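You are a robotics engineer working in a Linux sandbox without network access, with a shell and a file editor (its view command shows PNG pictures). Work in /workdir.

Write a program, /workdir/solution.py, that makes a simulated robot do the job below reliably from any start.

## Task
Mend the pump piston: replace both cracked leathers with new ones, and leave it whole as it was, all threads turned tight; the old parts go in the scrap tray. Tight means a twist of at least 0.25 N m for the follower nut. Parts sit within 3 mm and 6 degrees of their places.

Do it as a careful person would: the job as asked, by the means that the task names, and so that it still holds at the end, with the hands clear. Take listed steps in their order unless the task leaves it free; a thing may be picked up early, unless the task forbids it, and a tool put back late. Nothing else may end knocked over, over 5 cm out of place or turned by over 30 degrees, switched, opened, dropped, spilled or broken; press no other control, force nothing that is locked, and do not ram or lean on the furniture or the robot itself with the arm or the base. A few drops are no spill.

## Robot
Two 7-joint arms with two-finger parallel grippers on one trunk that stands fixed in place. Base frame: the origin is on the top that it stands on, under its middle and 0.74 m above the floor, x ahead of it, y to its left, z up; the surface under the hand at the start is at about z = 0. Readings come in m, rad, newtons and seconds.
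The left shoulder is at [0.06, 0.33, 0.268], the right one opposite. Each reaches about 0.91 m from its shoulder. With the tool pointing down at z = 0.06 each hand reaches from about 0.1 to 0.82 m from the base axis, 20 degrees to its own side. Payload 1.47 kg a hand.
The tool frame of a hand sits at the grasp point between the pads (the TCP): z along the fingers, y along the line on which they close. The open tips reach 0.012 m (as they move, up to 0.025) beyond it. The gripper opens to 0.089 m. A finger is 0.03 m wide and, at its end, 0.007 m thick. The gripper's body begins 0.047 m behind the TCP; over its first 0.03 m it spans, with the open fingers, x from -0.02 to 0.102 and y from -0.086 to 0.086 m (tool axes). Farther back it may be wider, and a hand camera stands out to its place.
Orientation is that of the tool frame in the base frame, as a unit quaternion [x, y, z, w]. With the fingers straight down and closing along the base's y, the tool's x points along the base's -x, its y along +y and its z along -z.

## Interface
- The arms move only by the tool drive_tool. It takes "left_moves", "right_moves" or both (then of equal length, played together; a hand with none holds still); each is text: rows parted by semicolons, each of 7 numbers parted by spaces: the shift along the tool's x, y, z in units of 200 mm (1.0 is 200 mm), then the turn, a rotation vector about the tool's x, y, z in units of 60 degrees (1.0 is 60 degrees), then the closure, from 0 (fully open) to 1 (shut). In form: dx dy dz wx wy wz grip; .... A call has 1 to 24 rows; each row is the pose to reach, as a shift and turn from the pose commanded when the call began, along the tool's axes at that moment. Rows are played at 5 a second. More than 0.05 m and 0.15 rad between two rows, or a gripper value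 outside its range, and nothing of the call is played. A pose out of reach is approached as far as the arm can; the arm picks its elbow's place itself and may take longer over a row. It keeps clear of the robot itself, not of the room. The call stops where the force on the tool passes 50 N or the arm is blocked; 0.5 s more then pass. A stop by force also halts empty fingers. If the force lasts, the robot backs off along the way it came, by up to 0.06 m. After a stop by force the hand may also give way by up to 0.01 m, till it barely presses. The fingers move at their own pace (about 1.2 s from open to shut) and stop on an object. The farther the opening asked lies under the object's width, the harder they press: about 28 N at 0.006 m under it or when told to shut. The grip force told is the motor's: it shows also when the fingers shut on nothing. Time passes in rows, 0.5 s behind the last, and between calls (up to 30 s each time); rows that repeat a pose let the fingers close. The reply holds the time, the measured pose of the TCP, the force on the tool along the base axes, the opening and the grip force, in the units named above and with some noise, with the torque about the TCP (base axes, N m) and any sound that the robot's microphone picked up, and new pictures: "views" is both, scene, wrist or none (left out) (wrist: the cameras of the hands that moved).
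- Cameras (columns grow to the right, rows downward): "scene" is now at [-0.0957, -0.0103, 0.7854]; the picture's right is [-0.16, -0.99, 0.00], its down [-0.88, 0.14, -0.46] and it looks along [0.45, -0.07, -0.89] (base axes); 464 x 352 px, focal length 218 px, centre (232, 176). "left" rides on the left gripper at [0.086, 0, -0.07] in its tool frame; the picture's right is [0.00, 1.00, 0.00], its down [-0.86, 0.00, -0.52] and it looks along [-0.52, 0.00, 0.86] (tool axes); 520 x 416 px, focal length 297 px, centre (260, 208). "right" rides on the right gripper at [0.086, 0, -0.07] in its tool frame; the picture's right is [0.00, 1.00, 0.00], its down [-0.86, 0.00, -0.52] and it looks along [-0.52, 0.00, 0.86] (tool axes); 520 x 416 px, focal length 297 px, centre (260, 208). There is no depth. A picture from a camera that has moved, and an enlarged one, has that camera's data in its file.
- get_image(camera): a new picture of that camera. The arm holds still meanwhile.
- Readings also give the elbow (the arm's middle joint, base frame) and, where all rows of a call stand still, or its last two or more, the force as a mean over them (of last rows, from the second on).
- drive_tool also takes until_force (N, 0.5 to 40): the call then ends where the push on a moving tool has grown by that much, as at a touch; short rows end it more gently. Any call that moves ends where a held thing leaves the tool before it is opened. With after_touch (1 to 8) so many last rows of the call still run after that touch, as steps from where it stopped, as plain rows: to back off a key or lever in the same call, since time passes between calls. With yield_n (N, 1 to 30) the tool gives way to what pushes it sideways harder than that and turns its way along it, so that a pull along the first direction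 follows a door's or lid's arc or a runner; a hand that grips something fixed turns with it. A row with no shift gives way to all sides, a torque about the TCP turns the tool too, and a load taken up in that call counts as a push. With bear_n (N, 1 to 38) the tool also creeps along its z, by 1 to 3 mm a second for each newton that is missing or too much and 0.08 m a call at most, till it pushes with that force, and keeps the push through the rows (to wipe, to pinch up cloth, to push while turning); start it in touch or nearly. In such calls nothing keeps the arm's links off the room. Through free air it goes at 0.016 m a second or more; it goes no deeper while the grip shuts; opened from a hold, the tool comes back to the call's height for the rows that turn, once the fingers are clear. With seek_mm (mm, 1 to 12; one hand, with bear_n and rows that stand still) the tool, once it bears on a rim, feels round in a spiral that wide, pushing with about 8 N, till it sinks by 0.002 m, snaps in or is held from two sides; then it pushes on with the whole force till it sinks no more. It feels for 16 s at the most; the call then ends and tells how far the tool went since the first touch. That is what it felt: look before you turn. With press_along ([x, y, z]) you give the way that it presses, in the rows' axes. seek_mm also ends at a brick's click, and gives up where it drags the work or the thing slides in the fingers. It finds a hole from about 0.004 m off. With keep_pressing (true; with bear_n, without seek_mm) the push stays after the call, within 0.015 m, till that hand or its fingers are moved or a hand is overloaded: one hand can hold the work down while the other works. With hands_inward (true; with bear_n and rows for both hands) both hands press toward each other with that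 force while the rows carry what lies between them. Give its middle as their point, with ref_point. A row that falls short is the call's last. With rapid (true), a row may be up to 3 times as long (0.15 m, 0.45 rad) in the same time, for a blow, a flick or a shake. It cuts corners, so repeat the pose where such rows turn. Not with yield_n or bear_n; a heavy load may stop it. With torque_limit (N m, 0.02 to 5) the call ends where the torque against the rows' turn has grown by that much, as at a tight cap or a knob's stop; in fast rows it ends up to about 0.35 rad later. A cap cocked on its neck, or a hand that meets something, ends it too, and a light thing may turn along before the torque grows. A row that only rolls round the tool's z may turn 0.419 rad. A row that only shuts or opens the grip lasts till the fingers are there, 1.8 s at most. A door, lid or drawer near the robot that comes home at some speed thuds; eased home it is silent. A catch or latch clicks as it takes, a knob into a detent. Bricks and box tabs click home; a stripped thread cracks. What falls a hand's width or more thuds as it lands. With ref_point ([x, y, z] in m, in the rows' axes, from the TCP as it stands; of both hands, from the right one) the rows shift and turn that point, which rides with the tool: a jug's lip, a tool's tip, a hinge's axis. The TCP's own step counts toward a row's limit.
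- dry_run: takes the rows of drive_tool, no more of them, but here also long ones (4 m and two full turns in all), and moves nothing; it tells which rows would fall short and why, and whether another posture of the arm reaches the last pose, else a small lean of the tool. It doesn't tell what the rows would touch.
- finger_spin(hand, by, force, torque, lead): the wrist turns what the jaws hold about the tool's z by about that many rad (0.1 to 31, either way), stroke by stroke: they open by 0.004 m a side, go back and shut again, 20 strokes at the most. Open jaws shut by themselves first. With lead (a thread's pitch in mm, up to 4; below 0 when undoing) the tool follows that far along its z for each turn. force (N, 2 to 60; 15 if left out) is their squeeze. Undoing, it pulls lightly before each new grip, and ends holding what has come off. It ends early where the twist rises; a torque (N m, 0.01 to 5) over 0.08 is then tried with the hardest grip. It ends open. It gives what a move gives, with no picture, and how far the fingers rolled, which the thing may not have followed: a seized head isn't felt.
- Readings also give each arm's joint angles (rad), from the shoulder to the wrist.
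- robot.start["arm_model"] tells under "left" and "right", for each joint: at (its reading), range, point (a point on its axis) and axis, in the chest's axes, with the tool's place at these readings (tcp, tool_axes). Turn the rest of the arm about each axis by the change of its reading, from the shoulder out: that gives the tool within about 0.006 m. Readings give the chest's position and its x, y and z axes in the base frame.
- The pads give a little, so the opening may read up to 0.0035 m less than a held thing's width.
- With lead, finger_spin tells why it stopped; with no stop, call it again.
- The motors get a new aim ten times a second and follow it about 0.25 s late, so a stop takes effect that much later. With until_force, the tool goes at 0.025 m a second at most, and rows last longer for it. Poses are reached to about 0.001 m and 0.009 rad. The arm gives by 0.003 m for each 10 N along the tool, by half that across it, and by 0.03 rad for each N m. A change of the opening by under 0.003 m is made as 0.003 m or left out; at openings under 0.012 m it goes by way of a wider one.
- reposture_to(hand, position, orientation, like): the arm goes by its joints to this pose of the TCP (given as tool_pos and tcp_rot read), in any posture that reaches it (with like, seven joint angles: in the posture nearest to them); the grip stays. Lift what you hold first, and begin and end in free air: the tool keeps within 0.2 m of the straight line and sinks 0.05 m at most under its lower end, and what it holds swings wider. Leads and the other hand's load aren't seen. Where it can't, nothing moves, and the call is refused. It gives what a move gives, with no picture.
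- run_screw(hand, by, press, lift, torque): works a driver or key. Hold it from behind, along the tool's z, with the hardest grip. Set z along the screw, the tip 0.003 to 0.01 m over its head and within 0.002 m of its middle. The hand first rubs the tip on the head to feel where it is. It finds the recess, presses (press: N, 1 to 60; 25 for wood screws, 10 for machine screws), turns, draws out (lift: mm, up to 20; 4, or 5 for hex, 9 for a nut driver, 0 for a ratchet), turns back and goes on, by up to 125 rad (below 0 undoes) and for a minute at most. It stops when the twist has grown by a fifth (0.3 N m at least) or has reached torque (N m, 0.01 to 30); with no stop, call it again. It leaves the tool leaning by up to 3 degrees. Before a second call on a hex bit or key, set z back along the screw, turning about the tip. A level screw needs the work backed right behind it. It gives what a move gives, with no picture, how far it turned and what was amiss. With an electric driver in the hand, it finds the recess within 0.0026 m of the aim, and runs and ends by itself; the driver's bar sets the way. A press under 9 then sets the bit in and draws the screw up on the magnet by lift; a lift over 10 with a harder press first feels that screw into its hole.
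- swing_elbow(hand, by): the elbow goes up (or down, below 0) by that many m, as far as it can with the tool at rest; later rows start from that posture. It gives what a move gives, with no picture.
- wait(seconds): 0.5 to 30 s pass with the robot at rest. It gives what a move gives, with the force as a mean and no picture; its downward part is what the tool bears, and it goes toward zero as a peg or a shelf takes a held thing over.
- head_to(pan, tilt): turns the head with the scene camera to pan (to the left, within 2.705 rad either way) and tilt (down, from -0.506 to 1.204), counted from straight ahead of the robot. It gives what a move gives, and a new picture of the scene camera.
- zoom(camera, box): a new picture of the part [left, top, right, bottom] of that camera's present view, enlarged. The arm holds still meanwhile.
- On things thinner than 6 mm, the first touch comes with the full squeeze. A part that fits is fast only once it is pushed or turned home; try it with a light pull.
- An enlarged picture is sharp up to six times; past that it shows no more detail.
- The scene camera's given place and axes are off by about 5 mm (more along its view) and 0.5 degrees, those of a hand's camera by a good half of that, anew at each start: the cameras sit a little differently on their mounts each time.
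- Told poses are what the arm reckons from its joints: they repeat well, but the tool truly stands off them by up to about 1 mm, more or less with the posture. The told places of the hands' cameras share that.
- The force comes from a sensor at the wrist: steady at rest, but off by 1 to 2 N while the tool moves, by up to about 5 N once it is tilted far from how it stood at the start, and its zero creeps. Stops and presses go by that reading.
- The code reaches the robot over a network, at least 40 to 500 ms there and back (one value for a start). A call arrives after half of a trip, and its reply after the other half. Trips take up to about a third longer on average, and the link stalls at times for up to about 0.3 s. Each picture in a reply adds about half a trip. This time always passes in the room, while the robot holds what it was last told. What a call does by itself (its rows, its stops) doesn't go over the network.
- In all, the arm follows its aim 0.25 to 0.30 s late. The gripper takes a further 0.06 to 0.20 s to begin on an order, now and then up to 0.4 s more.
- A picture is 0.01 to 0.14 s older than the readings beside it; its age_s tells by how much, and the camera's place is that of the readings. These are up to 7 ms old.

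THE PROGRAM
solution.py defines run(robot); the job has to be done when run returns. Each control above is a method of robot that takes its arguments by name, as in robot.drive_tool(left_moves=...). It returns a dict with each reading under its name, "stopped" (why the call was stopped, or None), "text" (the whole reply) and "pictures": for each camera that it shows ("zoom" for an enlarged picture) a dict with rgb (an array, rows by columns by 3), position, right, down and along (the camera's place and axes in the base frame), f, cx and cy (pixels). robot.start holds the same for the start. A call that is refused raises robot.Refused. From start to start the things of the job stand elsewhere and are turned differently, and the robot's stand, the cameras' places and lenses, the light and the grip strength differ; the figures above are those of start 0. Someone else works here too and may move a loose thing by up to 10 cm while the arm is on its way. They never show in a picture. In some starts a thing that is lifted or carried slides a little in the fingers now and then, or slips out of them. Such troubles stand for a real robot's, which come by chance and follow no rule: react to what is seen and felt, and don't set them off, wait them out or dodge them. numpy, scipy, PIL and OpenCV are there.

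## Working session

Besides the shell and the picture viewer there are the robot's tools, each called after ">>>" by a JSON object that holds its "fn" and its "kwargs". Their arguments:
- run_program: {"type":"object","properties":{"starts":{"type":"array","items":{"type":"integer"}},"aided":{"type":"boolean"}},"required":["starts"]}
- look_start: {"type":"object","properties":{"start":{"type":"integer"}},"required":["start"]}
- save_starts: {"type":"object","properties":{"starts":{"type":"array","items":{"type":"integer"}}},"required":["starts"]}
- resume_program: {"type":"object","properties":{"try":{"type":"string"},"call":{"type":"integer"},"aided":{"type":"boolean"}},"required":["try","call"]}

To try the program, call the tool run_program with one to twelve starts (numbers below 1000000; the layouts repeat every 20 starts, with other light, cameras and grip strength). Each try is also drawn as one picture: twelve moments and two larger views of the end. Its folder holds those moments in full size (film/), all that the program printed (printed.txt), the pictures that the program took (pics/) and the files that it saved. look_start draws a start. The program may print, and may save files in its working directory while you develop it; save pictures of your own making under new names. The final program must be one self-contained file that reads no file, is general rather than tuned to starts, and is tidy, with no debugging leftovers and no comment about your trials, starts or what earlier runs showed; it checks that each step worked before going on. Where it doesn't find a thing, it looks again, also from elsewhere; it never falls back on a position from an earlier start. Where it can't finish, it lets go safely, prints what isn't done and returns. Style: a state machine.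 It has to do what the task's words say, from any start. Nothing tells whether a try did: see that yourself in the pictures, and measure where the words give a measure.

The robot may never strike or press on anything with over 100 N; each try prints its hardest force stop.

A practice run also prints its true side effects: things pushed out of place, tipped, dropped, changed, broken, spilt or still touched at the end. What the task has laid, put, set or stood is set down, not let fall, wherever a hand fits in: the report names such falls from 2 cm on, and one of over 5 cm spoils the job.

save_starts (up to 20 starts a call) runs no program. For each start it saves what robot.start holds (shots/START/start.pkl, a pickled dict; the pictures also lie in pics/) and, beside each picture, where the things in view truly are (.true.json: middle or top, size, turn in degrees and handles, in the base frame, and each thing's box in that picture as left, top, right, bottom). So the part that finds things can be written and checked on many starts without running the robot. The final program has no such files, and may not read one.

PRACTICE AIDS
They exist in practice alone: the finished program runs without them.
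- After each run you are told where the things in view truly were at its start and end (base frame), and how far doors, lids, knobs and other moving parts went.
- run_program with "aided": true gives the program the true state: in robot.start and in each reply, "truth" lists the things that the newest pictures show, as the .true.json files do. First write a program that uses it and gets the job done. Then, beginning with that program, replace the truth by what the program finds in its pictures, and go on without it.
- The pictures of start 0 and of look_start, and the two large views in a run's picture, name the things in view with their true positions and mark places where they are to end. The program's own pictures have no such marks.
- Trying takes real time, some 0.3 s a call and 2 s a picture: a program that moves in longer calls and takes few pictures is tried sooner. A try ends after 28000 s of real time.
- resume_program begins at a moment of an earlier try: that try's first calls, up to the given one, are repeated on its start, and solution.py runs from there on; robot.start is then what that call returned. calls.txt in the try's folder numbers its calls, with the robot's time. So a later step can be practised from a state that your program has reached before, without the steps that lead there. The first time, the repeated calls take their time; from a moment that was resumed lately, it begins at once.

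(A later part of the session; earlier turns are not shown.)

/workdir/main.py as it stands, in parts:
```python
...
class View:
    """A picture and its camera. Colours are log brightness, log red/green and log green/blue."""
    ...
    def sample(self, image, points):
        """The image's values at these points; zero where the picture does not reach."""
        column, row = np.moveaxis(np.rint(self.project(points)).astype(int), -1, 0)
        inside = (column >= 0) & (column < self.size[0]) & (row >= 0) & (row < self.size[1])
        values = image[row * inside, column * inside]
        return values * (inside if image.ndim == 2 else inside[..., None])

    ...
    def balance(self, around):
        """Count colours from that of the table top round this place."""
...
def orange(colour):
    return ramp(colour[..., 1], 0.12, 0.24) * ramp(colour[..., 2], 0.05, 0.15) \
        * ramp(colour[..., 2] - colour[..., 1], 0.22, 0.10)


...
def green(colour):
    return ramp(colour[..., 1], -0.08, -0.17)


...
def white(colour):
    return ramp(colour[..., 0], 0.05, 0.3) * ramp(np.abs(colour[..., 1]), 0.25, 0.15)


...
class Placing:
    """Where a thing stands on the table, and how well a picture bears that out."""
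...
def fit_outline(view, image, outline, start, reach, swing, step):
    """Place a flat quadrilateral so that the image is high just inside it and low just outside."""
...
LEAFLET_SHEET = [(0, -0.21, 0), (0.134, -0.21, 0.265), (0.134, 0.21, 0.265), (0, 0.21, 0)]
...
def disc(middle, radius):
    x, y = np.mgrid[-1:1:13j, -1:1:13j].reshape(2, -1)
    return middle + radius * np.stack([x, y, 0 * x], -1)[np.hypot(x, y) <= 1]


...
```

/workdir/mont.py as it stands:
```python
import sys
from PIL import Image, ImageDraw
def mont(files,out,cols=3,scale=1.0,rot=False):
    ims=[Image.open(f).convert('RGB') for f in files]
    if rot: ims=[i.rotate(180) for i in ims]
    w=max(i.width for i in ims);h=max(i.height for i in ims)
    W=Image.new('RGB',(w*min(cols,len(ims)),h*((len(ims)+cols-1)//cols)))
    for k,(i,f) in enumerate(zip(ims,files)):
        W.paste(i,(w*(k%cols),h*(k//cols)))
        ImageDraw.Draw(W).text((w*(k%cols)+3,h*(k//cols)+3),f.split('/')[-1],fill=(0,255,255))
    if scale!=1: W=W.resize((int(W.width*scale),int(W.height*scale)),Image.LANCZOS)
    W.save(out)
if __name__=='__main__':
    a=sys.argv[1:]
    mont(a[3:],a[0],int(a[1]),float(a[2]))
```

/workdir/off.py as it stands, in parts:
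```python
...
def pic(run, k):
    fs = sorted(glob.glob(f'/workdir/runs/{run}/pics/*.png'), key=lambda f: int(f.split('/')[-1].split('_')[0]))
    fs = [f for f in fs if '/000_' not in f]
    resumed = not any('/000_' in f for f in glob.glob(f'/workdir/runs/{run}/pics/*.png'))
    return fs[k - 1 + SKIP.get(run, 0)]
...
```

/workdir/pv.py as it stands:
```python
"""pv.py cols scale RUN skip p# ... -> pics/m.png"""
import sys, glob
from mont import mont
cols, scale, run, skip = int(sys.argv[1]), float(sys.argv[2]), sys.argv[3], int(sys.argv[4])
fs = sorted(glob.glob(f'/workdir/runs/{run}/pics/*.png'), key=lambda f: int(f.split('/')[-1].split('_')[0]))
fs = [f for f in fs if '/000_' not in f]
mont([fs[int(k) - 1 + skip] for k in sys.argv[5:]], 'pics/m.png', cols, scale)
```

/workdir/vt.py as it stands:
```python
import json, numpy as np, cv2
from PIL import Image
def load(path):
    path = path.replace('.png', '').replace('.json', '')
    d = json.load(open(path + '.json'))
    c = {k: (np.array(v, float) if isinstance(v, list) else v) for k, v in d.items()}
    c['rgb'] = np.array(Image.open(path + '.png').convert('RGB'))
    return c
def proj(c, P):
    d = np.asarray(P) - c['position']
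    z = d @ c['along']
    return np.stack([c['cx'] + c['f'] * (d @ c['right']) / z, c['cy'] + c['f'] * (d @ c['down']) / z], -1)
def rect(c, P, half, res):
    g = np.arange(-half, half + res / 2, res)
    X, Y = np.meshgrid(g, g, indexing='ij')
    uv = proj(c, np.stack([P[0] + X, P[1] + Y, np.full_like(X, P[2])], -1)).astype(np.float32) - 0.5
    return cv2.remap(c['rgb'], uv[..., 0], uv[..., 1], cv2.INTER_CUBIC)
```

>>> {"fn": "run_program", "kwargs": {"starts": [110,111,112,113,114,115,116,117,118,119,120,121]}}

```text
start 110: the program ran to its end; ended at 553 s after 268 calls; force stops 0; side effects: none; picture: runs/043_start110/film.png
truly, at the start (base frame, m): new leather middle [0.289, 0.272, 0.008], turned -67.0 degrees; new leather middle [0.342, 0.006, 0.008], turned -139.0 degrees; follower nut middle [0.23, -0.06, 0.143], turned -90.0 degrees; cracked leather middle [0.23, -0.06, 0.096], turned -90.0 degrees; cracked leather middle [0.23, -0.06, 0.127], turned -90.0 degrees; scrap tray top [0.24, -0.31, 0.004], turned -93.0 degrees; leaflet middle [0.528, -0.131, 0.133], turned -97.0 degrees; scrap tray middle [0.24, -0.31, 0.014], turned -93.0 degrees
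truly, at the end (base frame, m): new leather middle [0.23, -0.06, 0.127], turned -69.0 degrees; new leather middle [0.23, -0.06, 0.096], turned -126.0 degrees; follower nut middle [0.23, -0.06, 0.143], turned 11.0 degrees; cracked leather middle [0.238, -0.342, 0.012], turned -88.0 degrees; cracked leather middle [0.24, -0.268, 0.012], turned -88.0 degrees; scrap tray top [0.24, -0.31, 0.004], turned -93.0 degrees
The piston is mended and the nut is tight.

start 111: the program ran to its end; ended at 571 s after 287 calls; force stops 0; side effects: none; picture: runs/043_start111/film.png
truly, at the start (base frame, m): new leather middle [0.317, 0.088, 0.008], turned -166.0 degrees; new leather middle [0.171, 0.143, 0.008], turned -66.0 degrees; follower nut middle [0.23, -0.06, 0.143], turned -90.0 degrees; cracked leather middle [0.23, -0.06, 0.096], turned -90.0 degrees; cracked leather middle [0.23, -0.06, 0.127], turned -90.0 degrees; scrap tray top [0.24, -0.31, 0.004], turned -93.0 degrees; leaflet middle [0.534, -0.078, 0.133], turned -81.0 degrees; scrap tray middle [0.24, -0.31, 0.014], turned -93.0 degrees
truly, at the end (base frame, m): new leather middle [0.23, -0.059, 0.127], turned -168.0 degrees; new leather middle [0.23, -0.06, 0.096], turned -68.0 degrees; follower nut middle [0.23, -0.06, 0.143], turned -173.0 degrees; cracked leather middle [0.239, -0.341, 0.012], turned -89.0 degrees; cracked leather middle [0.24, -0.277, 0.012], turned -88.0 degrees; scrap tray top [0.24, -0.31, 0.004], turned -93.0 degrees
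fetch: the follower nut has moved
The piston is mended and the nut is tight.

start 112: the program ran to its end; ended at 627 s after 282 calls; force stops 0; side effects: none; picture: runs/043_start112/film.png
truly, at the start (base frame, m): spacer ring middle [0.23, -0.06, 0.117], turned -90.0 degrees; new leather middle [0.341, -0.115, 0.008], turned -136.0 degrees; new leather middle [0.186, 0.091, 0.008], turned -129.0 degrees; follower nut middle [0.23, -0.06, 0.143], turned -90.0 degrees; cracked leather middle [0.23, -0.06, 0.096], turned -90.0 degrees; cracked leather middle [0.23, -0.06, 0.127], turned -90.0 degrees; scrap tray top [0.24, -0.31, 0.004], turned -93.0 degrees; leaflet middle [0.531, -0.015, 0.133], turned -92.0 degrees; scrap tray middle [0.24, -0.31, 0.014], turned -93.0 degrees
truly, at the end (base frame, m): spacer ring middle [0.23, -0.06, 0.117], turned -89.0 degrees; new leather middle [0.23, -0.06, 0.127], turned -138.0 degrees; new leather middle [0.23, -0.06, 0.096], turned -130.0 degrees; follower nut middle [0.23, -0.06, 0.143], turned -168.0 degrees; cracked leather middle [0.238, -0.34, 0.012], turned -88.0 degrees; cracked leather middle [0.247, -0.268, 0.012], turned -88.0 degrees; scrap tray top [0.24, -0.31, 0.004], turned -93.0 degrees
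The piston is mended and the nut is tight.

start 113: the program ran to its end; ended at 842 s after 347 calls; force stops 0; side effects: none; picture: runs/043_start113/film.png
truly, at the start (base frame, m): new leather middle [0.194, 0.067, 0.008], turned 133.0 degrees; new leather middle [0.323, 0.074, 0.008], turned 3.0 degrees; follower nut middle [0.23, -0.06, 0.143], turned -90.0 degrees; cracked leather middle [0.23, -0.06, 0.096], turned -90.0 degrees; cracked leather middle [0.23, -0.06, 0.127], turned -90.0 degrees; scrap tray top [0.24, -0.31, 0.004], turned -93.0 degrees; leaflet middle [0.544, -0.174, 0.133], turned -78.0 degrees; scrap tray middle [0.24, -0.31, 0.014], turned -93.0 degrees
truly, at the end (base frame, m): new leather middle [0.231, -0.06, 0.127], turned 131.0 degrees; new leather middle [0.23, -0.061, 0.096], turned 10.0 degrees; follower nut middle [0.23, -0.06, 0.143], turned 114.0 degrees; cracked leather middle [0.239, -0.343, 0.012], turned -80.0 degrees; cracked leather middle [0.243, -0.272, 0.012], turned -88.0 degrees; scrap tray top [0.24, -0.31, 0.004], turned -93.0 degrees
unscrew: stopped in row 1 (right hand): the held thing left the tool
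thread_on: the lower new leather does not go down onto its seat
The piston is mended and the nut is tight.

start 114: the program ran to its end; ended at 620 s after 274 calls; force stops 0; side effects: none; picture: runs/043_start114/film.png
truly, at the start (base frame, m): spacer ring middle [0.28, -0.11, 0.117], turned -90.0 degrees; new leather middle [0.11, -0.002, 0.008], turned -5.0 degrees; new leather middle [0.266, 0.233, 0.008], turned 69.0 degrees; follower nut middle [0.28, -0.11, 0.143], turned -90.0 degrees; cracked leather middle [0.28, -0.11, 0.096], turned -90.0 degrees; cracked leather middle [0.28, -0.11, 0.127], turned -90.0 degrees; scrap tray top [0.29, -0.36, 0.004], turned -93.0 degrees; scrap tray middle [0.29, -0.36, 0.014], turned -93.0 degrees; leaflet middle [0.554, -0.045, 0.133], turned -95.0 degrees
truly, at the end (base frame, m): spacer ring middle [0.28, -0.111, 0.117], turned -89.0 degrees; new leather middle [0.28, -0.11, 0.127], turned 24.0 degrees; new leather middle [0.281, -0.11, 0.096], turned 67.0 degrees; follower nut middle [0.28, -0.11, 0.143], turned 51.0 degrees; cracked leather middle [0.29, -0.394, 0.012], turned -88.0 degrees; cracked leather middle [0.291, -0.322, 0.012], turned -88.0 degrees; scrap tray top [0.29, -0.36, 0.004], turned -93.0 degrees
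The piston is mended and the nut is tight.

start 115: the program ran to its end; ended at 621 s after 318 calls; force stops 0; side effects: none; picture: runs/043_start115/film.png
truly, at the start (base frame, m): new leather middle [0.207, 0.112, 0.008], turned -54.0 degrees; new leather middle [0.107, 0.134, 0.008], turned -77.0 degrees; follower nut middle [0.23, -0.06, 0.143], turned -90.0 degrees; cracked leather middle [0.23, -0.06, 0.096], turned -90.0 degrees; cracked leather middle [0.23, -0.06, 0.127], turned -90.0 degrees; scrap tray top [0.24, -0.31, 0.004], turned -93.0 degrees; leaflet middle [0.491, -0.163, 0.133], turned -109.0 degrees; scrap tray middle [0.24, -0.31, 0.014], turned -93.0 degrees
truly, at the end (base frame, m): spacer ring middle [0.23, -0.059, 0.117], turned -90.0 degrees; new leather middle [0.23, -0.059, 0.096], turned -56.0 degrees; new leather middle [0.23, -0.06, 0.127], turned -81.0 degrees; follower nut middle [0.23, -0.06, 0.143], turned 9.0 degrees; cracked leather middle [0.24, -0.347, 0.012], turned -88.0 degrees; cracked leather middle [0.243, -0.272, 0.012], turned -89.0 degrees; scrap tray top [0.24, -0.31, 0.004], turned -93.0 degrees
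thread_on: the upper new leather does not go down onto its seat
The piston is mended and the nut is tight.

start 116: the program ran to its end; ended at 579 s after 272 calls; force stops 0; side effects: none; picture: runs/043_start116/film.png
truly, at the start (base frame, m): spacer ring middle [0.23, -0.06, 0.117], turned -90.0 degrees; new leather middle [0.104, 0.02, 0.008], turned -72.0 degrees; new leather middle [0.348, 0.127, 0.008], turned 141.0 degrees; follower nut middle [0.23, -0.06, 0.143], turned -90.0 degrees; cracked leather middle [0.23, -0.06, 0.096], turned -90.0 degrees; cracked leather middle [0.23, -0.06, 0.127], turned -90.0 degrees; scrap tray top [0.24, -0.31, 0.004], turned -93.0 degrees; leaflet middle [0.519, -0.011, 0.133], turned -87.0 degrees; scrap tray middle [0.24, -0.31, 0.014], turned -93.0 degrees
truly, at the end (base frame, m): new leather middle [0.231, -0.06, 0.127], turned -44.0 degrees; new leather middle [0.23, -0.06, 0.096], turned 169.0 degrees; follower nut middle [0.23, -0.06, 0.143], turned 11.0 degrees; cracked leather middle [0.24, -0.342, 0.012], turned -88.0 degrees; cracked leather middle [0.244, -0.271, 0.012], turned -88.0 degrees; scrap tray top [0.24, -0.31, 0.004], turned -93.0 degrees
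The piston is mended and the nut is tight.

start 117: the program ran to its end; ended at 945 s after 593 calls; force stops 0; side effects: none; picture: runs/043_start117/film.png
truly, at the start (base frame, m): new leather middle [0.072, 0.189, 0.008], turned 151.0 degrees; new leather middle [0.27, 0.202, 0.008], turned 142.0 degrees; follower nut middle [0.18, 0.09, 0.143], turned -90.0 degrees; cracked leather middle [0.18, 0.09, 0.096], turned -90.0 degrees; cracked leather middle [0.18, 0.09, 0.127], turned -90.0 degrees; scrap tray top [0.19, -0.16, 0.004], turned -93.0 degrees; leaflet middle [0.506, -0.041, 0.133], turned -85.0 degrees
truly, at the end (base frame, m): new leather middle [0.18, 0.09, 0.127], turned -165.0 degrees; new leather middle [0.179, 0.09, 0.096], turned 141.0 degrees; follower nut middle [0.18, 0.09, 0.143], turned -123.0 degrees; cracked leather middle [0.19, -0.196, 0.012], turned -58.0 degrees; cracked leather middle [0.194, -0.124, 0.012], turned -88.0 degrees; scrap tray top [0.19, -0.16, 0.004], turned -93.0 degrees
fetch: the upper new leather has moved
The piston is mended and the nut is tight.

start 118: the program ran to its end; ended at 716 s after 323 calls; force stops 0; side effects: none; picture: runs/043_start118/film.png
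truly, at the start (base frame, m): spacer ring middle [0.28, -0.21, 0.117], turned -90.0 degrees; new leather middle [0.107, 0.033, 0.008], turned -26.0 degrees; new leather middle [0.312, 0.0, 0.008], turned -159.0 degrees; follower nut middle [0.28, -0.21, 0.143], turned -90.0 degrees; cracked leather middle [0.28, -0.21, 0.096], turned -90.0 degrees; cracked leather middle [0.28, -0.21, 0.127], turned -90.0 degrees; scrap tray top [0.29, -0.46, 0.004], turned -93.0 degrees; scrap tray middle [0.29, -0.46, 0.014], turned -93.0 degrees; leaflet middle [0.472, -0.266, 0.133], turned -89.0 degrees
truly, at the end (base frame, m): spacer ring middle [0.28, -0.21, 0.117], turned -89.0 degrees; new leather middle [0.28, -0.21, 0.127], turned -27.0 degrees; new leather middle [0.281, -0.21, 0.096], turned 166.0 degrees; follower nut middle [0.28, -0.21, 0.143], turned -143.0 degrees; cracked leather middle [0.29, -0.494, 0.012], turned -88.0 degrees; cracked leather middle [0.294, -0.424, 0.012], turned -80.0 degrees; scrap tray top [0.29, -0.46, 0.004], turned -93.0 degrees
thread_on: stopped in row 7 (right hand): the held thing left the tool
fetch: the lower new leather has left the fingers
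tighten: the right arm fell short of its goal
The piston is mended and the nut is tight.

start 119: the program ran to its end; ended at 655 s after 264 calls; force stops 0; side effects: none; picture: runs/043_start119/film.png
truly, at the start (base frame, m): spacer ring middle [0.28, -0.11, 0.117], turned -90.0 degrees; new leather middle [0.377, -0.017, 0.008], turned -101.0 degrees; new leather middle [0.365, 0.218, 0.008], turned 167.0 degrees; follower nut middle [0.28, -0.11, 0.143], turned -90.0 degrees; cracked leather middle [0.28, -0.11, 0.096], turned -90.0 degrees; cracked leather middle [0.28, -0.11, 0.127], turned -90.0 degrees; scrap tray top [0.29, -0.36, 0.004], turned -93.0 degrees; leaflet middle [0.54, -0.019, 0.133], turned -87.0 degrees; scrap tray middle [0.29, -0.36, 0.014], turned -93.0 degrees
truly, at the end (base frame, m): spacer ring middle [0.28, -0.11, 0.117], turned -81.0 degrees; new leather middle [0.28, -0.11, 0.096], turned -163.0 degrees; new leather middle [0.28, -0.11, 0.127], turned -165.0 degrees; follower nut middle [0.28, -0.11, 0.143], turned 78.0 degrees; cracked leather middle [0.288, -0.394, 0.012], turned -88.0 degrees; cracked leather middle [0.292, -0.322, 0.012], turned -88.0 degrees; scrap tray top [0.29, -0.36, 0.004], turned -93.0 degrees
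lay_aside: the spacer has left the fingers
The piston is mended and the nut is tight.

start 120: the program ran to its end; ended at 276 s after 90 calls; force stops 0; side effects: none; picture: runs/043_start120/film.png
truly, at the start (base frame, m): spacer ring middle [0.276, -0.092, 0.117], turned -45.0 degrees; new leather middle [0.211, 0.091, 0.008], turned -125.0 degrees; new leather middle [0.143, 0.022, 0.008], turned 151.0 degrees; follower nut middle [0.276, -0.092, 0.143], turned -45.0 degrees; cracked leather middle [0.276, -0.092, 0.096], turned -45.0 degrees; cracked leather middle [0.276, -0.092, 0.127], turned -45.0 degrees; scrap tray top [0.46, -0.262, 0.004], turned -48.0 degrees; leaflet middle [0.501, 0.016, 0.133], turned -47.0 degrees; scrap tray middle [0.46, -0.262, 0.014], turned -48.0 degrees
truly, at the end (base frame, m): spacer ring middle [0.276, -0.092, 0.118], turned -45.0 degrees; new leather middle [0.211, 0.091, 0.008], turned -125.0 degrees; new leather middle [0.143, 0.022, 0.008], turned 151.0 degrees; follower nut middle [0.276, -0.092, 0.149], turned 69.0 degrees; cracked leather middle [0.276, -0.092, 0.096], turned -45.0 degrees; cracked leather middle [0.276, -0.092, 0.127], turned -45.0 degrees; scrap tray top [0.46, -0.262, 0.004], turned -48.0 degrees
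lay_aside: there is no free spot for the follower nut
lay_aside: there is no free spot for the follower nut
lay_aside: there is no free spot for the follower nut
lay_aside: there is no free spot for the follower nut
lay_aside: there is no free spot for the follower nut
lay_aside: there is no free spot for the follower nut
lay_aside: there is no free spot for the follower nut
lay_aside: there is no free spot for the follower nut
Not done: the lower cracked leather is not in the scrap tray; the upper cracked leather is not in the scrap tray; the lower new leather is not on the piston; the upper new leather is not on the piston; the follower nut is not on the piston; the nut is not turned tight.

start 121: the program ran to its end; ended at 580 s after 269 calls; force stops 0; side effects: none; picture: runs/043_start121/film.png
truly, at the start (base frame, m): spacer ring middle [0.28, -0.11, 0.117], turned -90.0 degrees; new leather middle [0.317, 0.162, 0.008], turned 152.0 degrees; new leather middle [0.336, -0.004, 0.008], turned 84.0 degrees; follower nut middle [0.28, -0.11, 0.143], turned -90.0 degrees; cracked leather middle [0.28, -0.11, 0.096], turned -90.0 degrees; cracked leather middle [0.28, -0.11, 0.127], turned -90.0 degrees; scrap tray top [0.29, -0.36, 0.004], turned -93.0 degrees; leaflet middle [0.532, -0.033, 0.133], turned -99.0 degrees; scrap tray middle [0.29, -0.36, 0.014], turned -93.0 degrees
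truly, at the end (base frame, m): spacer ring middle [0.281, -0.11, 0.117], turned -89.0 degrees; new leather middle [0.28, -0.11, 0.127], turned 150.0 degrees; new leather middle [0.28, -0.11, 0.096], turned 98.0 degrees; follower nut middle [0.28, -0.11, 0.143], turned 54.0 degrees; cracked leather middle [0.29, -0.395, 0.012], turned -88.0 degrees; cracked leather middle [0.292, -0.323, 0.012], turned -89.0 degrees; scrap tray top [0.29, -0.36, 0.004], turned -93.0 degrees
The piston is mended and the nut is tight.
```

```bash
cd /workdir && cut -c1-220 runs/043_start120/log.txt | head -50; python3 an.py 043 | grep -v weak | cut -c1-200
```

```text
   0.0 #0 p0 STATE survey  [ 1.1 -0.7 -0.6  2.2 -0.4  1.5 -2.5] [ 0.5  0.1  0.2  1.6 -0.   1.4 -2.5]
   5.7 #3 p0    reposture right [ 1.1 -0.7 -0.3  1.5 -0.3  2.3 -1.5]
  25.6 #8 p0    reposture left [ 1.1 -0.7 -0.3  1.5 -0.3  2.3 -1.5]
  26.8 #9 p1    find_tray False None
  26.8 #10 p2    find_tray False None
  26.8 #11 p3    find_tray False None
  26.8 #12 p4    find_tray False None
  36.9 #14 p4    reposture right [ 0.1 -0.6 -0.   1.6 -0.   2.2 -1.5]
  41.5 #18 p5    find_tray False None
  41.5 #18 p5    find_level lower new leather True [0.1398 0.0212 0.016 ]
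  41.5 #18 p5    find_level upper new leather True [0.2074 0.0902 0.016 ]
  47.9 #22 p6    find_tray False None
  53.2 #26 p7    find_tray True (0.456 -0.258 -48 s0.79)
  53.2 #27 p7    survey leaf None tray (0.456 -0.258 -48 s0.79) plate (0.273 -0.090 -45 s1.00) new [array([0.1398, 0.0212, 0.016 ]), array([0.2074, 0.0902, 0.016 ])] right -1.6
  53.2 #27 p7 STATE calibrate  [ 0.  -0.5  0.2  2.2  0.6  1.3 -1.5]
  58.4 #33 p9       fit s0.96 d [-0.29 -3.14 -2.67] col [-0.13  0.14  0.54]
  62.8 #36 p10       fit s0.91 d [ 5.   -1.99 -1.54] col [-1.12  0.25  0.69]
  69.9 #40 p11       fit s0.98 d [ 1.73  4.43 -1.2 ] col [0.12 0.11 0.53]
  73.8 #43 p12       fit s0.86 d [ 0.01 -0.17 -1.29] col [-0.72  0.15  0.62]
  73.8 #43 p12    calibrate [ 3.0238  0.1577 -3.991  -2.006   1.7168  0.3681] stud [ 0.276  -0.0918  0.147 ]
  73.8 #43 p12 STATE unscrew  [ 0.1 -0.6  0.7  2.6  0.4  1.1 -1.1]
 152.2 #52 p12     finger_spin fingers rolled: -14.486 | strokes: 6
 152.2 #53 p13       fit s0.81 d [-0.26 -0.07  3.28] col [-1.23  0.35  0.62]
 152.2 #53 p13    sight_on_piston True [ 0.276  -0.0918  0.1543]
 225.7 #56 p13     finger_spin fingers rolled: -15.533 | strokes: 6 | stopped: it has come off its thread and is still held
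 227.8 #59 p14       fit s0.89 d [-0.01  0.57 -0.52] col [-1.3   0.44  0.61]
 227.8 #59 p14    measure_held [-0.5601  0.133  11.5261] tilt 0.8 base [ 0.2751 -0.0923  0.2081] gap 0.0418 F [ 0.  -0.4 -1. ]
 227.8 #59 p14 STATE lay_aside follower nut [ 2.1 -1.  -1.   2.5 -0.8  1.5 -3. ]
 227.8 #59 p14   TROUBLE there is no free spot for the follower nut ['lay_aside']
 227.8 #59 p14 STATE regroup follower nut [ 2.1 -1.  -1.   2.5 -0.8  1.5 -3. ]
 227.8 #59 p14 STATE recover follower nut [ 2.1 -1.  -1.   2.5 -0.8  1.5 -3. ]
 235.5 #63 p14    reposture right [ 0.8 -0.5  0.   2.   0.   1.6 -0.7]
 235.5 #63 p14 STATE lay_aside follower nut [ 0.8 -0.5  0.   2.   0.   1.6 -0.7]
 235.5 #63 p14   TROUBLE there is no free spot for the follower nut ['lay_aside']
 235.5 #63 p14 STATE regroup follower nut [ 0.8 -0.5  0.   2.   0.   1.6 -0.7]
 235.5 #63 p14 STATE recover follower nut [ 0.8 -0.5  0.   2.   0.   1.6 -0.7]
 238.5 #66 p14    reposture right [ 0.8 -0.5 -0.   2.   0.   1.6 -0.7]
 238.5 #66 p14 STATE lay_aside follower nut [ 0.8 -0.5 -0.   2.   0.   1.6 -0.7]
 238.5 #66 p14   TROUBLE there is no free spot for the follower nut ['lay_aside']
 238.5 #66 p14 STATE regroup follower nut [ 0.8 -0.5 -0.   2.   0.   1.6 -0.7]
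 238.5 #66 p14 STATE recover follower nut [ 0.8 -0.5 -0.   2.   0.   1.6 -0.7]
 241.5 #69 p14    reposture right [ 0.8 -0.5 -0.   2.   0.   1.6 -0.7]
 241.5 #69 p14 STATE lay_aside follower nut [ 0.8 -0.5 -0.   2.   0.   1.6 -0.7]
 241.5 #69 p14   TROUBLE there is no free spot for the follower nut ['lay_aside']
 241.5 #69 p14 STATE regroup follower nut [ 0.8 -0.5 -0.   2.   0.   1.6 -0.7]
 241.5 #69 p14 STATE recover follower nut [ 0.8 -0.5 -0.   2.   0.   1.6 -0.7]
 244.5 #72 p14    reposture right [ 0.8 -0.5 -0.   2.   0.   1.6 -0.7]
 244.5 #72 p14 STATE lay_aside follower nut [ 0.8 -0.5 -0.   2.   0.   1.6 -0.7]
 244.5 #72 p14   TROUBLE there is no free spot for the follower nut ['lay_aside']
 244.5 #72 p14 STATE regroup follower nut [ 0.8 -0.5 -0.   2.   0.   1.6 -0.7]
043_start110 spins 4 y 0.03..0.20  real 251 s
     thread_on upper new leather: #221 p44 drive_tool stopped in row 6 (right hand): TOUCH
     thread_on upper new leather: #222 p44 drive_tool the right tool went since the first touch: [-0.0009, -0.0009, -0.0002] | stopped in row 4 (right hand): it sank and bears again, o
043_start111 spins 4 y -0.02..0.09  real 260 s
     fetch follower nut: #242 p48 TROUBLE the follower nut has moved ['fetch']
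043_start112 spins 4 y -0.03..0.07  real 264 s
043_start113 spins 7 y -0.17..-0.09  real 363 s
     unscrew: #40 p8 drive_tool stopped in row 1 (right hand): the held thing left the tool
     unscrew: #40 p8 TROUBLE stopped in row 1 (right hand): the held thing left the tool ['unscrew', 'lift_off', 'move']
     #204 p34 thread_on lower new leather: held -0.0 -0.1 3.5 t-0.3
     thread_on lower new leather: #204 p34 TROUBLE the lower new leather does not go down onto its seat ['thread_on']
     #211 p36 lay_aside lower new leather: held -0.0 -0.2 3.5 t-0.2
043_start114 spins 4 y 0.01..0.10  real 273 s
043_start115 spins 4 y -0.12..0.09  real 281 s
     #227 p46 thread_on upper new leather: held 0.5 -0.0 4.1 t1.0
     #234 p47 thread_on upper new leather: held 0.5 -0.1 -2.5 t0.9
     thread_on upper new leather: #234 p47 TROUBLE the upper new leather does not go down onto its seat ['thread_on']
     #241 p49 lay_aside upper new leather: held 0.5 -0.1 -2.5 t1.0
     #263 p55 thread_on upper new leather: held 0.0 -0.0 4.0 t0.5
     #267 p56 thread_on upper new leather: held 0.2 -0.0 3.9 t0.1
043_start116 spins 4 y -0.19..-0.08  real 260 s
     #191 p39 thread_on spacer: held 0.9 -0.1 2.6 t-2.2
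043_start117 spins 5 y -0.04..2.90  real 511 s
     fetch upper new leather: #233 p45 TROUBLE the upper new leather has moved ['fetch']
     #505 p49 fetch upper new leather: held 0.0 2.1 12.7 t-13.1
     #511 p51 lay_aside upper new leather: held -3.0 2.9 15.6 t-11.6
043_start118 spins 4 y 0.11..0.24  real 335 s
     #46 p11 lay_aside follower nut: held 0.0 0.1 13.6 t0.7
     thread_on lower new leather: #153 p30 drive_tool heard: thud | stopped in row 7 (right hand): the held thing left the tool
     thread_on lower new leather: #153 p30 TROUBLE stopped in row 7 (right hand): the held thing left the tool ['thread_on', 'travel', 'follow', 'move']
     fetch lower new leather: #175 p37 drive_tool stopped in row 1 (right hand): the held thing left the tool
     fetch lower new leather: #175 p37 TROUBLE the lower new leather has left the fingers ['fetch', 'measure_held', 'check_hold']
     thread_on follower nut: #292 p66 drive_tool stopped in row 4 (right hand): TOUCH
     #294 p67 thread_on follower nut: held 1.0 0.1 9.0 t2.1
     tighten: #297 p67 TROUBLE the right arm fell short of its goal ['tighten', 'reach_round', 'move']
043_start119 spins 5 y -0.09..0.06  real 281 s
     lay_aside spacer: #106 p21 drive_tool stopped in row 1 (right hand): the held thing left the tool
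     lay_aside spacer: #106 p21 TROUBLE the spacer has left the fingers ['lay_aside', 'set_down', 'measure_held', 'check_hold']
043_start120 spins 2 y 0.13..0.13  real 118 s
     lay_aside follower nut: #59 p14 TROUBLE there is no free spot for the follower nut ['lay_aside']
     lay_aside follower nut: #63 p14 TROUBLE there is no free spot for the follower nut ['lay_aside']
     lay_aside follower nut: #66 p14 TROUBLE there is no free spot for the follower nut ['lay_aside']
     lay_aside follower nut: #69 p14 TROUBLE there is no free spot for the follower nut ['lay_aside']
     lay_aside follower nut: #72 p14 TROUBLE there is no free spot for the follower nut ['lay_aside']
     lay_aside follower nut: #75 p14 TROUBLE there is no free spot for the follower nut ['lay_aside']
     lay_aside follower nut: #78 p14 TROUBLE there is no free spot for the follower nut ['lay_aside']
     lay_aside follower nut: #81 p14 TROUBLE there is no free spot for the follower nut ['lay_aside']
043_start121 spins 4 y 0.02..0.14  real 260 s
     #56 p11 lay_aside follower nut: held -0.3 0.1 15.5 t-0.4
```

View /workdir/runs/043_start120/film.png

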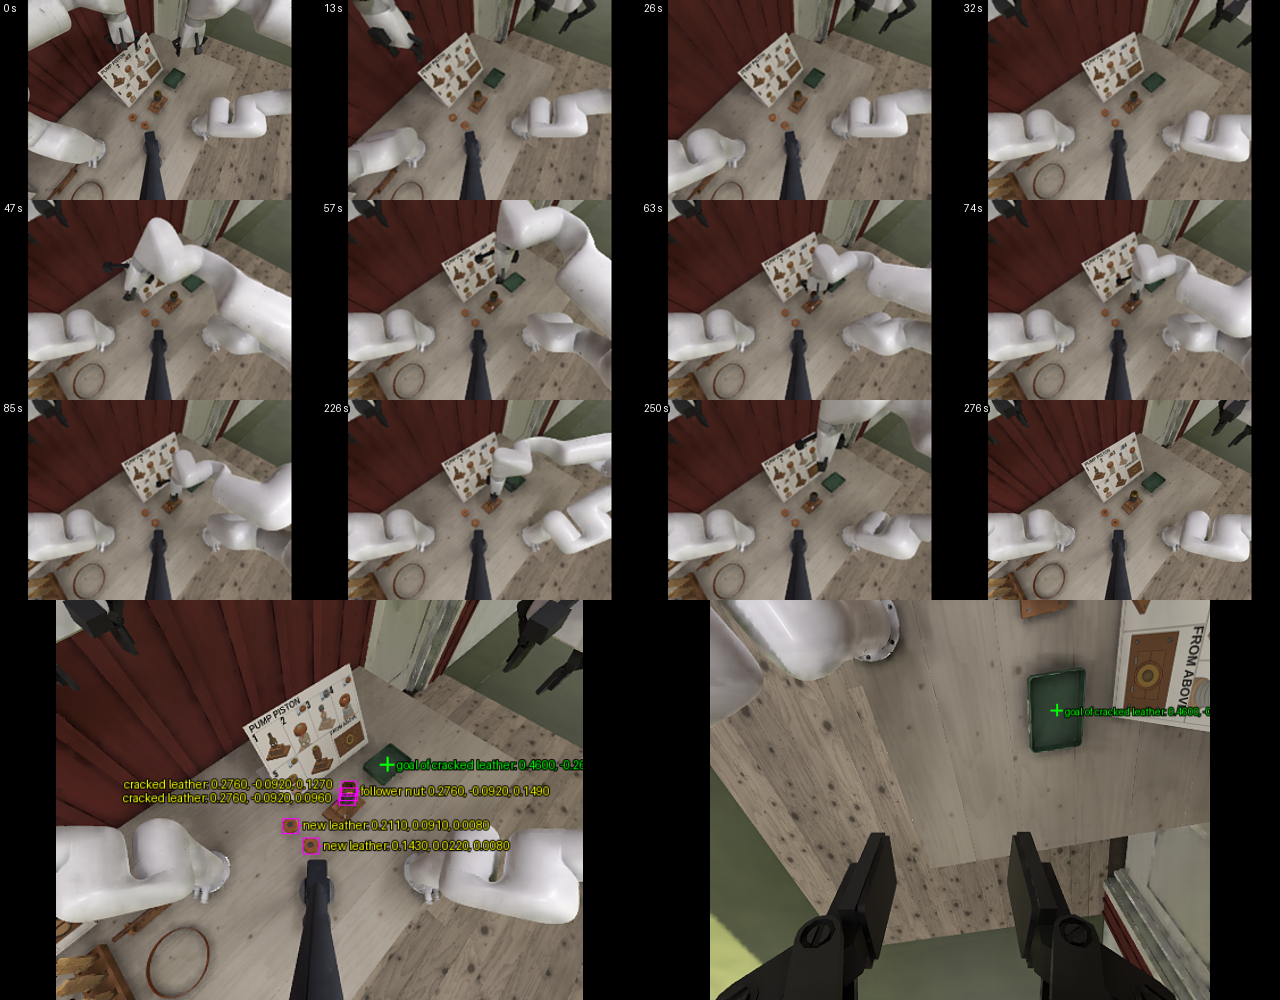

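```bash
cd /workdir && python3 pv.py 3 1 043_start120 0 1 2 3 4 5 6 && cat > t20.py <<'EOF'
from off import *
import off
run='043_start120'
p=load(pic(run,1)); v=View(p); print(v.position, v.axes)
v.balance(np.array([0.27,0,0])); print('table', v.table)
f=fit_outline(v, white(v.colour), LEAFLET_SHEET, Placing(0.35,0,0),0.4,1.4,0.02); print(f)
for name,pt in dict(table=[0.2,0.15,0],t2=[0.3,-0.25,0],tray=[0.46,-0.262,0.004],leaf=[0.5,0.016,0.133], leath=[0.211+.016,0.091,0.016]).items():
    print(name, v.sample(v.colour, disc(np.array(pt),0.004 if name=='leath' else 0.03)).mean(0))
import cv2
im=np.hstack([white(v.colour),green(v.colour),orange(v.colour)])
cv2.imwrite('pics/n.png',(im*255).astype(np.uint8))
EOF
python3 t20.py
```

```text
[-0.0952  0.0001  0.785 ] [[ 0.0003 -1.      0.    ]
 [-0.891  -0.0003 -0.4539]
 [ 0.4539  0.0002 -0.891 ]]
table [4.5812 0.0324 0.1053]
Placing(x=np.float64(0.09499999999999996), y=np.float64(-0.06499999999999999), yaw=np.float64(-0.48857142857142855), score=np.float32(0.09244212))
table [ 0.3633 -0.218  -0.1791]
t2 [ 0.3847 -0.2284 -0.1721]
tray [-0.3949 -0.5287 -0.0719]
leaf [ 0.6156 -0.2577 -0.1945]
leath [ 0.1134 -0.0706 -0.0807]
```

View /workdir/pics/m.png

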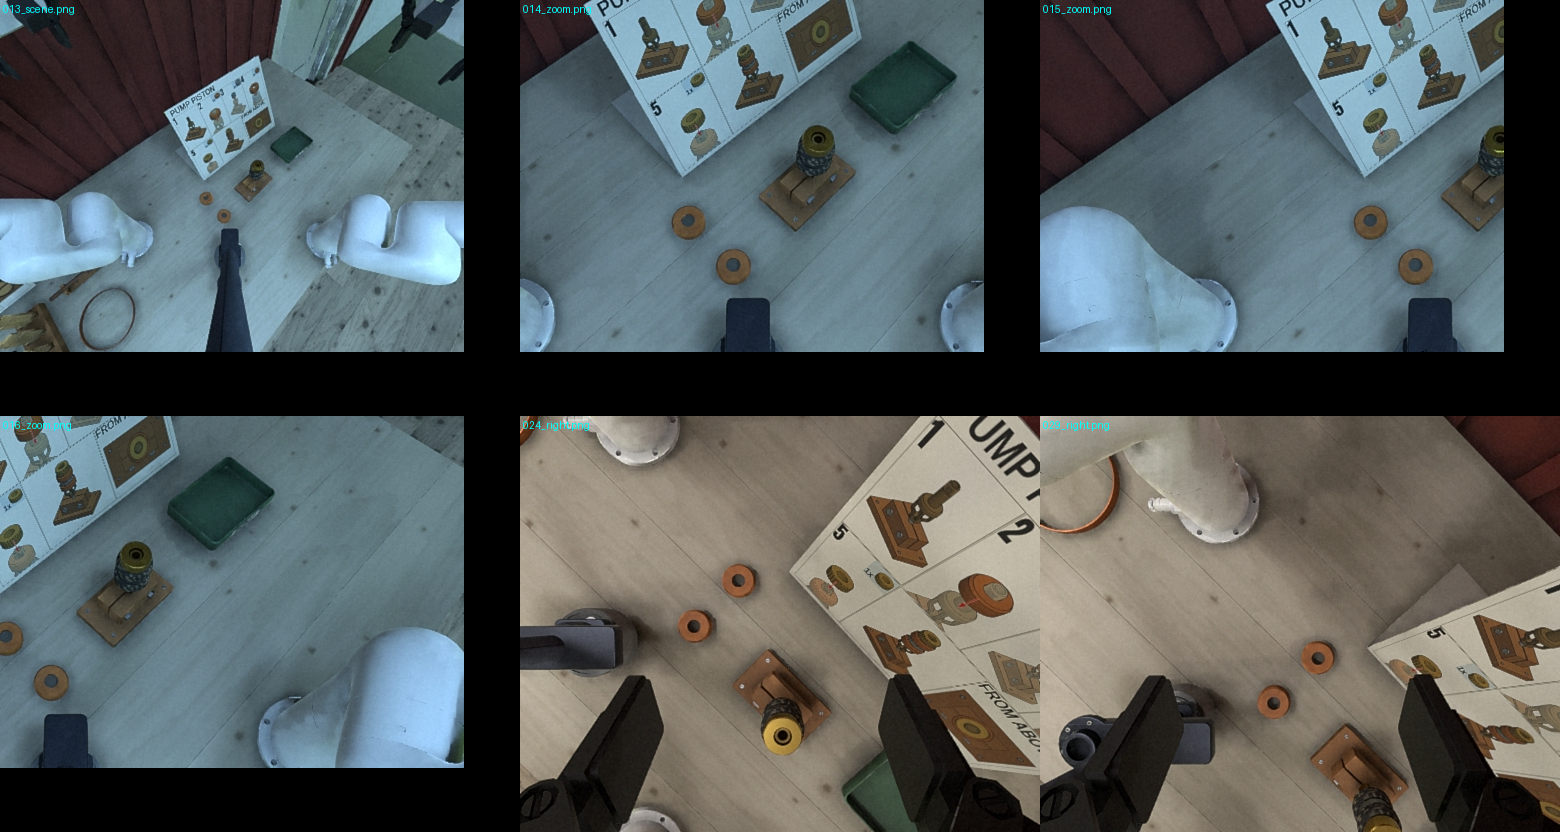

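>>> {"fn": "save_starts", "kwargs": {"starts": [1000,1001,1002,1003,1004,1005,1006,1007,1008,1009,1010,1011,1012,1013,1014,1015,1016,1017,1018,1019]}}

```text
shots/1000: start.pkl, pics/000_scene.true.json, pics/000_right.true.json, pics/000_left.true.json
shots/1001: start.pkl, pics/000_scene.true.json, pics/000_right.true.json, pics/000_left.true.json
shots/1002: start.pkl, pics/000_scene.true.json, pics/000_right.true.json, pics/000_left.true.json
shots/1003: start.pkl, pics/000_scene.true.json, pics/000_right.true.json, pics/000_left.true.json
shots/1004: start.pkl, pics/000_scene.true.json, pics/000_right.true.json, pics/000_left.true.json
shots/1005: start.pkl, pics/000_scene.true.json, pics/000_right.true.json, pics/000_left.true.json
shots/1006: start.pkl, pics/000_scene.true.json, pics/000_right.true.json, pics/000_left.true.json
shots/1007: start.pkl, pics/000_scene.true.json, pics/000_right.true.json, pics/000_left.true.json
shots/1008: start.pkl, pics/000_scene.true.json, pics/000_right.true.json, pics/000_left.true.json
shots/1009: start.pkl, pics/000_scene.true.json, pics/000_right.true.json, pics/000_left.true.json
shots/1010: start.pkl, pics/000_scene.true.json, pics/000_right.true.json, pics/000_left.true.json
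shots/1011: start.pkl, pics/000_scene.true.json, pics/000_right.true.json, pics/000_left.true.json
shots/1012: start.pkl, pics/000_scene.true.json, pics/000_right.true.json, pics/000_left.true.json
shots/1013: start.pkl, pics/000_scene.true.json, pics/000_right.true.json, pics/000_left.true.json
shots/1014: start.pkl, pics/000_scene.true.json, pics/000_right.true.json, pics/000_left.true.json
shots/1015: start.pkl, pics/000_scene.true.json, pics/000_right.true.json, pics/000_left.true.json
shots/1016: start.pkl, pics/000_scene.true.json, pics/000_right.true.json, pics/000_left.true.json
shots/1017: start.pkl, pics/000_scene.true.json, pics/000_right.true.json, pics/000_left.true.json
shots/1018: start.pkl, pics/000_scene.true.json, pics/000_right.true.json, pics/000_left.true.json
shots/1019: start.pkl, pics/000_scene.true.json, pics/000_right.true.json, pics/000_left.true.json
```

```bash
cd /workdir && ls shots | tr '\n' ' '; ls shots/1000 shots/1000/pics; cat vt.py | head -40
```

```text
0 1 10 1000 1001 1002 1003 1004 1005 1006 1007 1008 1009 1010 1011 1012 1013 1014 1015 1016 1017 1018 1019 11 12 13 14 15 16 17 18 19 2 20 21 22 23 24 25 26 27 28 29 3 30 31 32 33 34 35 36 37 38 39 4 5 6 7 8 9 shots/1000:
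pics
start.pkl

shots/1000/pics:
000_left.json
000_left.png
000_left.true.json
000_right.json
000_right.png
000_right.true.json
000_scene.json
000_scene.png
000_scene.true.json
import json, numpy as np, cv2
from PIL import Image
def load(path):
    path = path.replace('.png', '').replace('.json', '')
    d = json.load(open(path + '.json'))
    c = {k: (np.array(v, float) if isinstance(v, list) else v) for k, v in d.items()}
    c['rgb'] = np.array(Image.open(path + '.png').convert('RGB'))
    return c
def proj(c, P):
    d = np.asarray(P) - c['position']
    z = d @ c['along']
    return np.stack([c['cx'] + c['f'] * (d @ c['right']) / z, c['cy'] + c['f'] * (d @ c['down']) / z], -1)
def rect(c, P, half, res):
    g = np.arange(-half, half + res / 2, res)
    X, Y = np.meshgrid(g, g, indexing='ij')
    uv = proj(c, np.stack([P[0] + X, P[1] + Y, np.full_like(X, P[2])], -1)).astype(np.float32) - 0.5
    return cv2.remap(c['rgb'], uv[..., 0], uv[..., 1], cv2.INTER_CUBIC)
```

>>> {"fn": "save_starts", "kwargs": {"starts": [1020,1021,1022,1023,1024,1025,1026,1027,1028,1029,1030,1031,1032,1033,1034,1035,1036,1037,1038,1039]}}

```text
shots/1020: start.pkl, pics/000_scene.true.json, pics/000_right.true.json, pics/000_left.true.json
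shots/1021: start.pkl, pics/000_scene.true.json, pics/000_right.true.json, pics/000_left.true.json
shots/1022: start.pkl, pics/000_scene.true.json, pics/000_right.true.json, pics/000_left.true.json
shots/1023: start.pkl, pics/000_scene.true.json, pics/000_right.true.json, pics/000_left.true.json
shots/1024: start.pkl, pics/000_scene.true.json, pics/000_right.true.json, pics/000_left.true.json
shots/1025: start.pkl, pics/000_scene.true.json, pics/000_right.true.json, pics/000_left.true.json
shots/1026: start.pkl, pics/000_scene.true.json, pics/000_right.true.json, pics/000_left.true.json
shots/1027: start.pkl, pics/000_scene.true.json, pics/000_right.true.json, pics/000_left.true.json
shots/1028: start.pkl, pics/000_scene.true.json, pics/000_right.true.json, pics/000_left.true.json
shots/1029: start.pkl, pics/000_scene.true.json, pics/000_right.true.json, pics/000_left.true.json
shots/1030: start.pkl, pics/000_scene.true.json, pics/000_right.true.json, pics/000_left.true.json
shots/1031: start.pkl, pics/000_scene.true.json, pics/000_right.true.json, pics/000_left.true.json
shots/1032: start.pkl, pics/000_scene.true.json, pics/000_right.true.json, pics/000_left.true.json
shots/1033: start.pkl, pics/000_scene.true.json, pics/000_right.true.json, pics/000_left.true.json
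shots/1034: start.pkl, pics/000_scene.true.json, pics/000_right.true.json, pics/000_left.true.json
shots/1035: start.pkl, pics/000_scene.true.json, pics/000_right.true.json, pics/000_left.true.json
shots/1036: start.pkl, pics/000_scene.true.json, pics/000_right.true.json, pics/000_left.true.json
shots/1037: start.pkl, pics/000_scene.true.json, pics/000_right.true.json, pics/000_left.true.json
shots/1038: start.pkl, pics/000_scene.true.json, pics/000_right.true.json, pics/000_left.true.json
shots/1039: start.pkl, pics/000_scene.true.json, pics/000_right.true.json, pics/000_left.true.json
```

>>> {"fn": "save_starts", "kwargs": {"starts": [1040,1041,1042,1043,1044,1045,1046,1047,1048,1049,1050,1051,1052,1053,1054,1055,1056,1057,1058,1059]}}

```text
shots/1040: start.pkl, pics/000_scene.true.json, pics/000_right.true.json, pics/000_left.true.json
shots/1041: start.pkl, pics/000_scene.true.json, pics/000_right.true.json, pics/000_left.true.json
shots/1042: start.pkl, pics/000_scene.true.json, pics/000_right.true.json, pics/000_left.true.json
shots/1043: start.pkl, pics/000_scene.true.json, pics/000_right.true.json, pics/000_left.true.json
shots/1044: start.pkl, pics/000_scene.true.json, pics/000_right.true.json, pics/000_left.true.json
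shots/1045: start.pkl, pics/000_scene.true.json, pics/000_right.true.json, pics/000_left.true.json
shots/1046: start.pkl, pics/000_scene.true.json, pics/000_right.true.json, pics/000_left.true.json
shots/1047: start.pkl, pics/000_scene.true.json, pics/000_right.true.json, pics/000_left.true.json
shots/1048: start.pkl, pics/000_scene.true.json, pics/000_right.true.json, pics/000_left.true.json
shots/1049: start.pkl, pics/000_scene.true.json, pics/000_right.true.json, pics/000_left.true.json
shots/1050: start.pkl, pics/000_scene.true.json, pics/000_right.true.json, pics/000_left.true.json
shots/1051: start.pkl, pics/000_scene.true.json, pics/000_right.true.json, pics/000_left.true.json
shots/1052: start.pkl, pics/000_scene.true.json, pics/000_right.true.json, pics/000_left.true.json
shots/1053: start.pkl, pics/000_scene.true.json, pics/000_right.true.json, pics/000_left.true.json
shots/1054: start.pkl, pics/000_scene.true.json, pics/000_right.true.json, pics/000_left.true.json
shots/1055: start.pkl, pics/000_scene.true.json, pics/000_right.true.json, pics/000_left.true.json
shots/1056: start.pkl, pics/000_scene.true.json, pics/000_right.true.json, pics/000_left.true.json
shots/1057: start.pkl, pics/000_scene.true.json, pics/000_right.true.json, pics/000_left.true.json
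shots/1058: start.pkl, pics/000_scene.true.json, pics/000_right.true.json, pics/000_left.true.json
shots/1059: start.pkl, pics/000_scene.true.json, pics/000_right.true.json, pics/000_left.true.json
```

>>> {"fn": "save_starts", "kwargs": {"starts": [1060,1061,1062,1063,1064,1065,1066,1067,1068,1069,1070,1071,1072,1073,1074,1075,1076,1077,1078,1079]}}

```text
shots/1060: start.pkl, pics/000_scene.true.json, pics/000_right.true.json, pics/000_left.true.json
shots/1061: start.pkl, pics/000_scene.true.json, pics/000_right.true.json, pics/000_left.true.json
shots/1062: start.pkl, pics/000_scene.true.json, pics/000_right.true.json, pics/000_left.true.json
shots/1063: start.pkl, pics/000_scene.true.json, pics/000_right.true.json, pics/000_left.true.json
shots/1064: start.pkl, pics/000_scene.true.json, pics/000_right.true.json, pics/000_left.true.json
shots/1065: start.pkl, pics/000_scene.true.json, pics/000_right.true.json, pics/000_left.true.json
shots/1066: start.pkl, pics/000_scene.true.json, pics/000_right.true.json, pics/000_left.true.json
shots/1067: start.pkl, pics/000_scene.true.json, pics/000_right.true.json, pics/000_left.true.json
shots/1068: start.pkl, pics/000_scene.true.json, pics/000_right.true.json, pics/000_left.true.json
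shots/1069: start.pkl, pics/000_scene.true.json, pics/000_right.true.json, pics/000_left.true.json
shots/1070: start.pkl, pics/000_scene.true.json, pics/000_right.true.json, pics/000_left.true.json
shots/1071: start.pkl, pics/000_scene.true.json, pics/000_right.true.json, pics/000_left.true.json
shots/1072: start.pkl, pics/000_scene.true.json, pics/000_right.true.json, pics/000_left.true.json
shots/1073: start.pkl, pics/000_scene.true.json, pics/000_right.true.json, pics/000_left.true.json
shots/1074: start.pkl, pics/000_scene.true.json, pics/000_right.true.json, pics/000_left.true.json
shots/1075: start.pkl, pics/000_scene.true.json, pics/000_right.true.json, pics/000_left.true.json
shots/1076: start.pkl, pics/000_scene.true.json, pics/000_right.true.json, pics/000_left.true.json
shots/1077: start.pkl, pics/000_scene.true.json, pics/000_right.true.json, pics/000_left.true.json
shots/1078: start.pkl, pics/000_scene.true.json, pics/000_right.true.json, pics/000_left.true.json
shots/1079: start.pkl, pics/000_scene.true.json, pics/000_right.true.json, pics/000_left.true.json
```

>>> {"fn": "save_starts", "kwargs": {"starts": [1080,1081,1082,1083,1084,1085,1086,1087,1088,1089,1090,1091,1092,1093,1094,1095,1096,1097,1098,1099]}}

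```text
shots/1080: start.pkl, pics/000_scene.true.json, pics/000_right.true.json, pics/000_left.true.json
shots/1081: start.pkl, pics/000_scene.true.json, pics/000_right.true.json, pics/000_left.true.json
shots/1082: start.pkl, pics/000_scene.true.json, pics/000_right.true.json, pics/000_left.true.json
shots/1083: start.pkl, pics/000_scene.true.json, pics/000_right.true.json, pics/000_left.true.json
shots/1084: start.pkl, pics/000_scene.true.json, pics/000_right.true.json, pics/000_left.true.json
shots/1085: start.pkl, pics/000_scene.true.json, pics/000_right.true.json, pics/000_left.true.json
shots/1086: start.pkl, pics/000_scene.true.json, pics/000_right.true.json, pics/000_left.true.json
shots/1087: start.pkl, pics/000_scene.true.json, pics/000_right.true.json, pics/000_left.true.json
shots/1088: start.pkl, pics/000_scene.true.json, pics/000_right.true.json, pics/000_left.true.json
shots/1089: start.pkl, pics/000_scene.true.json, pics/000_right.true.json, pics/000_left.true.json
shots/1090: start.pkl, pics/000_scene.true.json, pics/000_right.true.json, pics/000_left.true.json
shots/1091: start.pkl, pics/000_scene.true.json, pics/000_right.true.json, pics/000_left.true.json
shots/1092: start.pkl, pics/000_scene.true.json, pics/000_right.true.json, pics/000_left.true.json
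shots/1093: start.pkl, pics/000_scene.true.json, pics/000_right.true.json, pics/000_left.true.json
shots/1094: start.pkl, pics/000_scene.true.json, pics/000_right.true.json, pics/000_left.true.json
shots/1095: start.pkl, pics/000_scene.true.json, pics/000_right.true.json, pics/000_left.true.json
shots/1096: start.pkl, pics/000_scene.true.json, pics/000_right.true.json, pics/000_left.true.json
shots/1097: start.pkl, pics/000_scene.true.json, pics/000_right.true.json, pics/000_left.true.json
shots/1098: start.pkl, pics/000_scene.true.json, pics/000_right.true.json, pics/000_left.true.json
shots/1099: start.pkl, pics/000_scene.true.json, pics/000_right.true.json, pics/000_left.true.json
```

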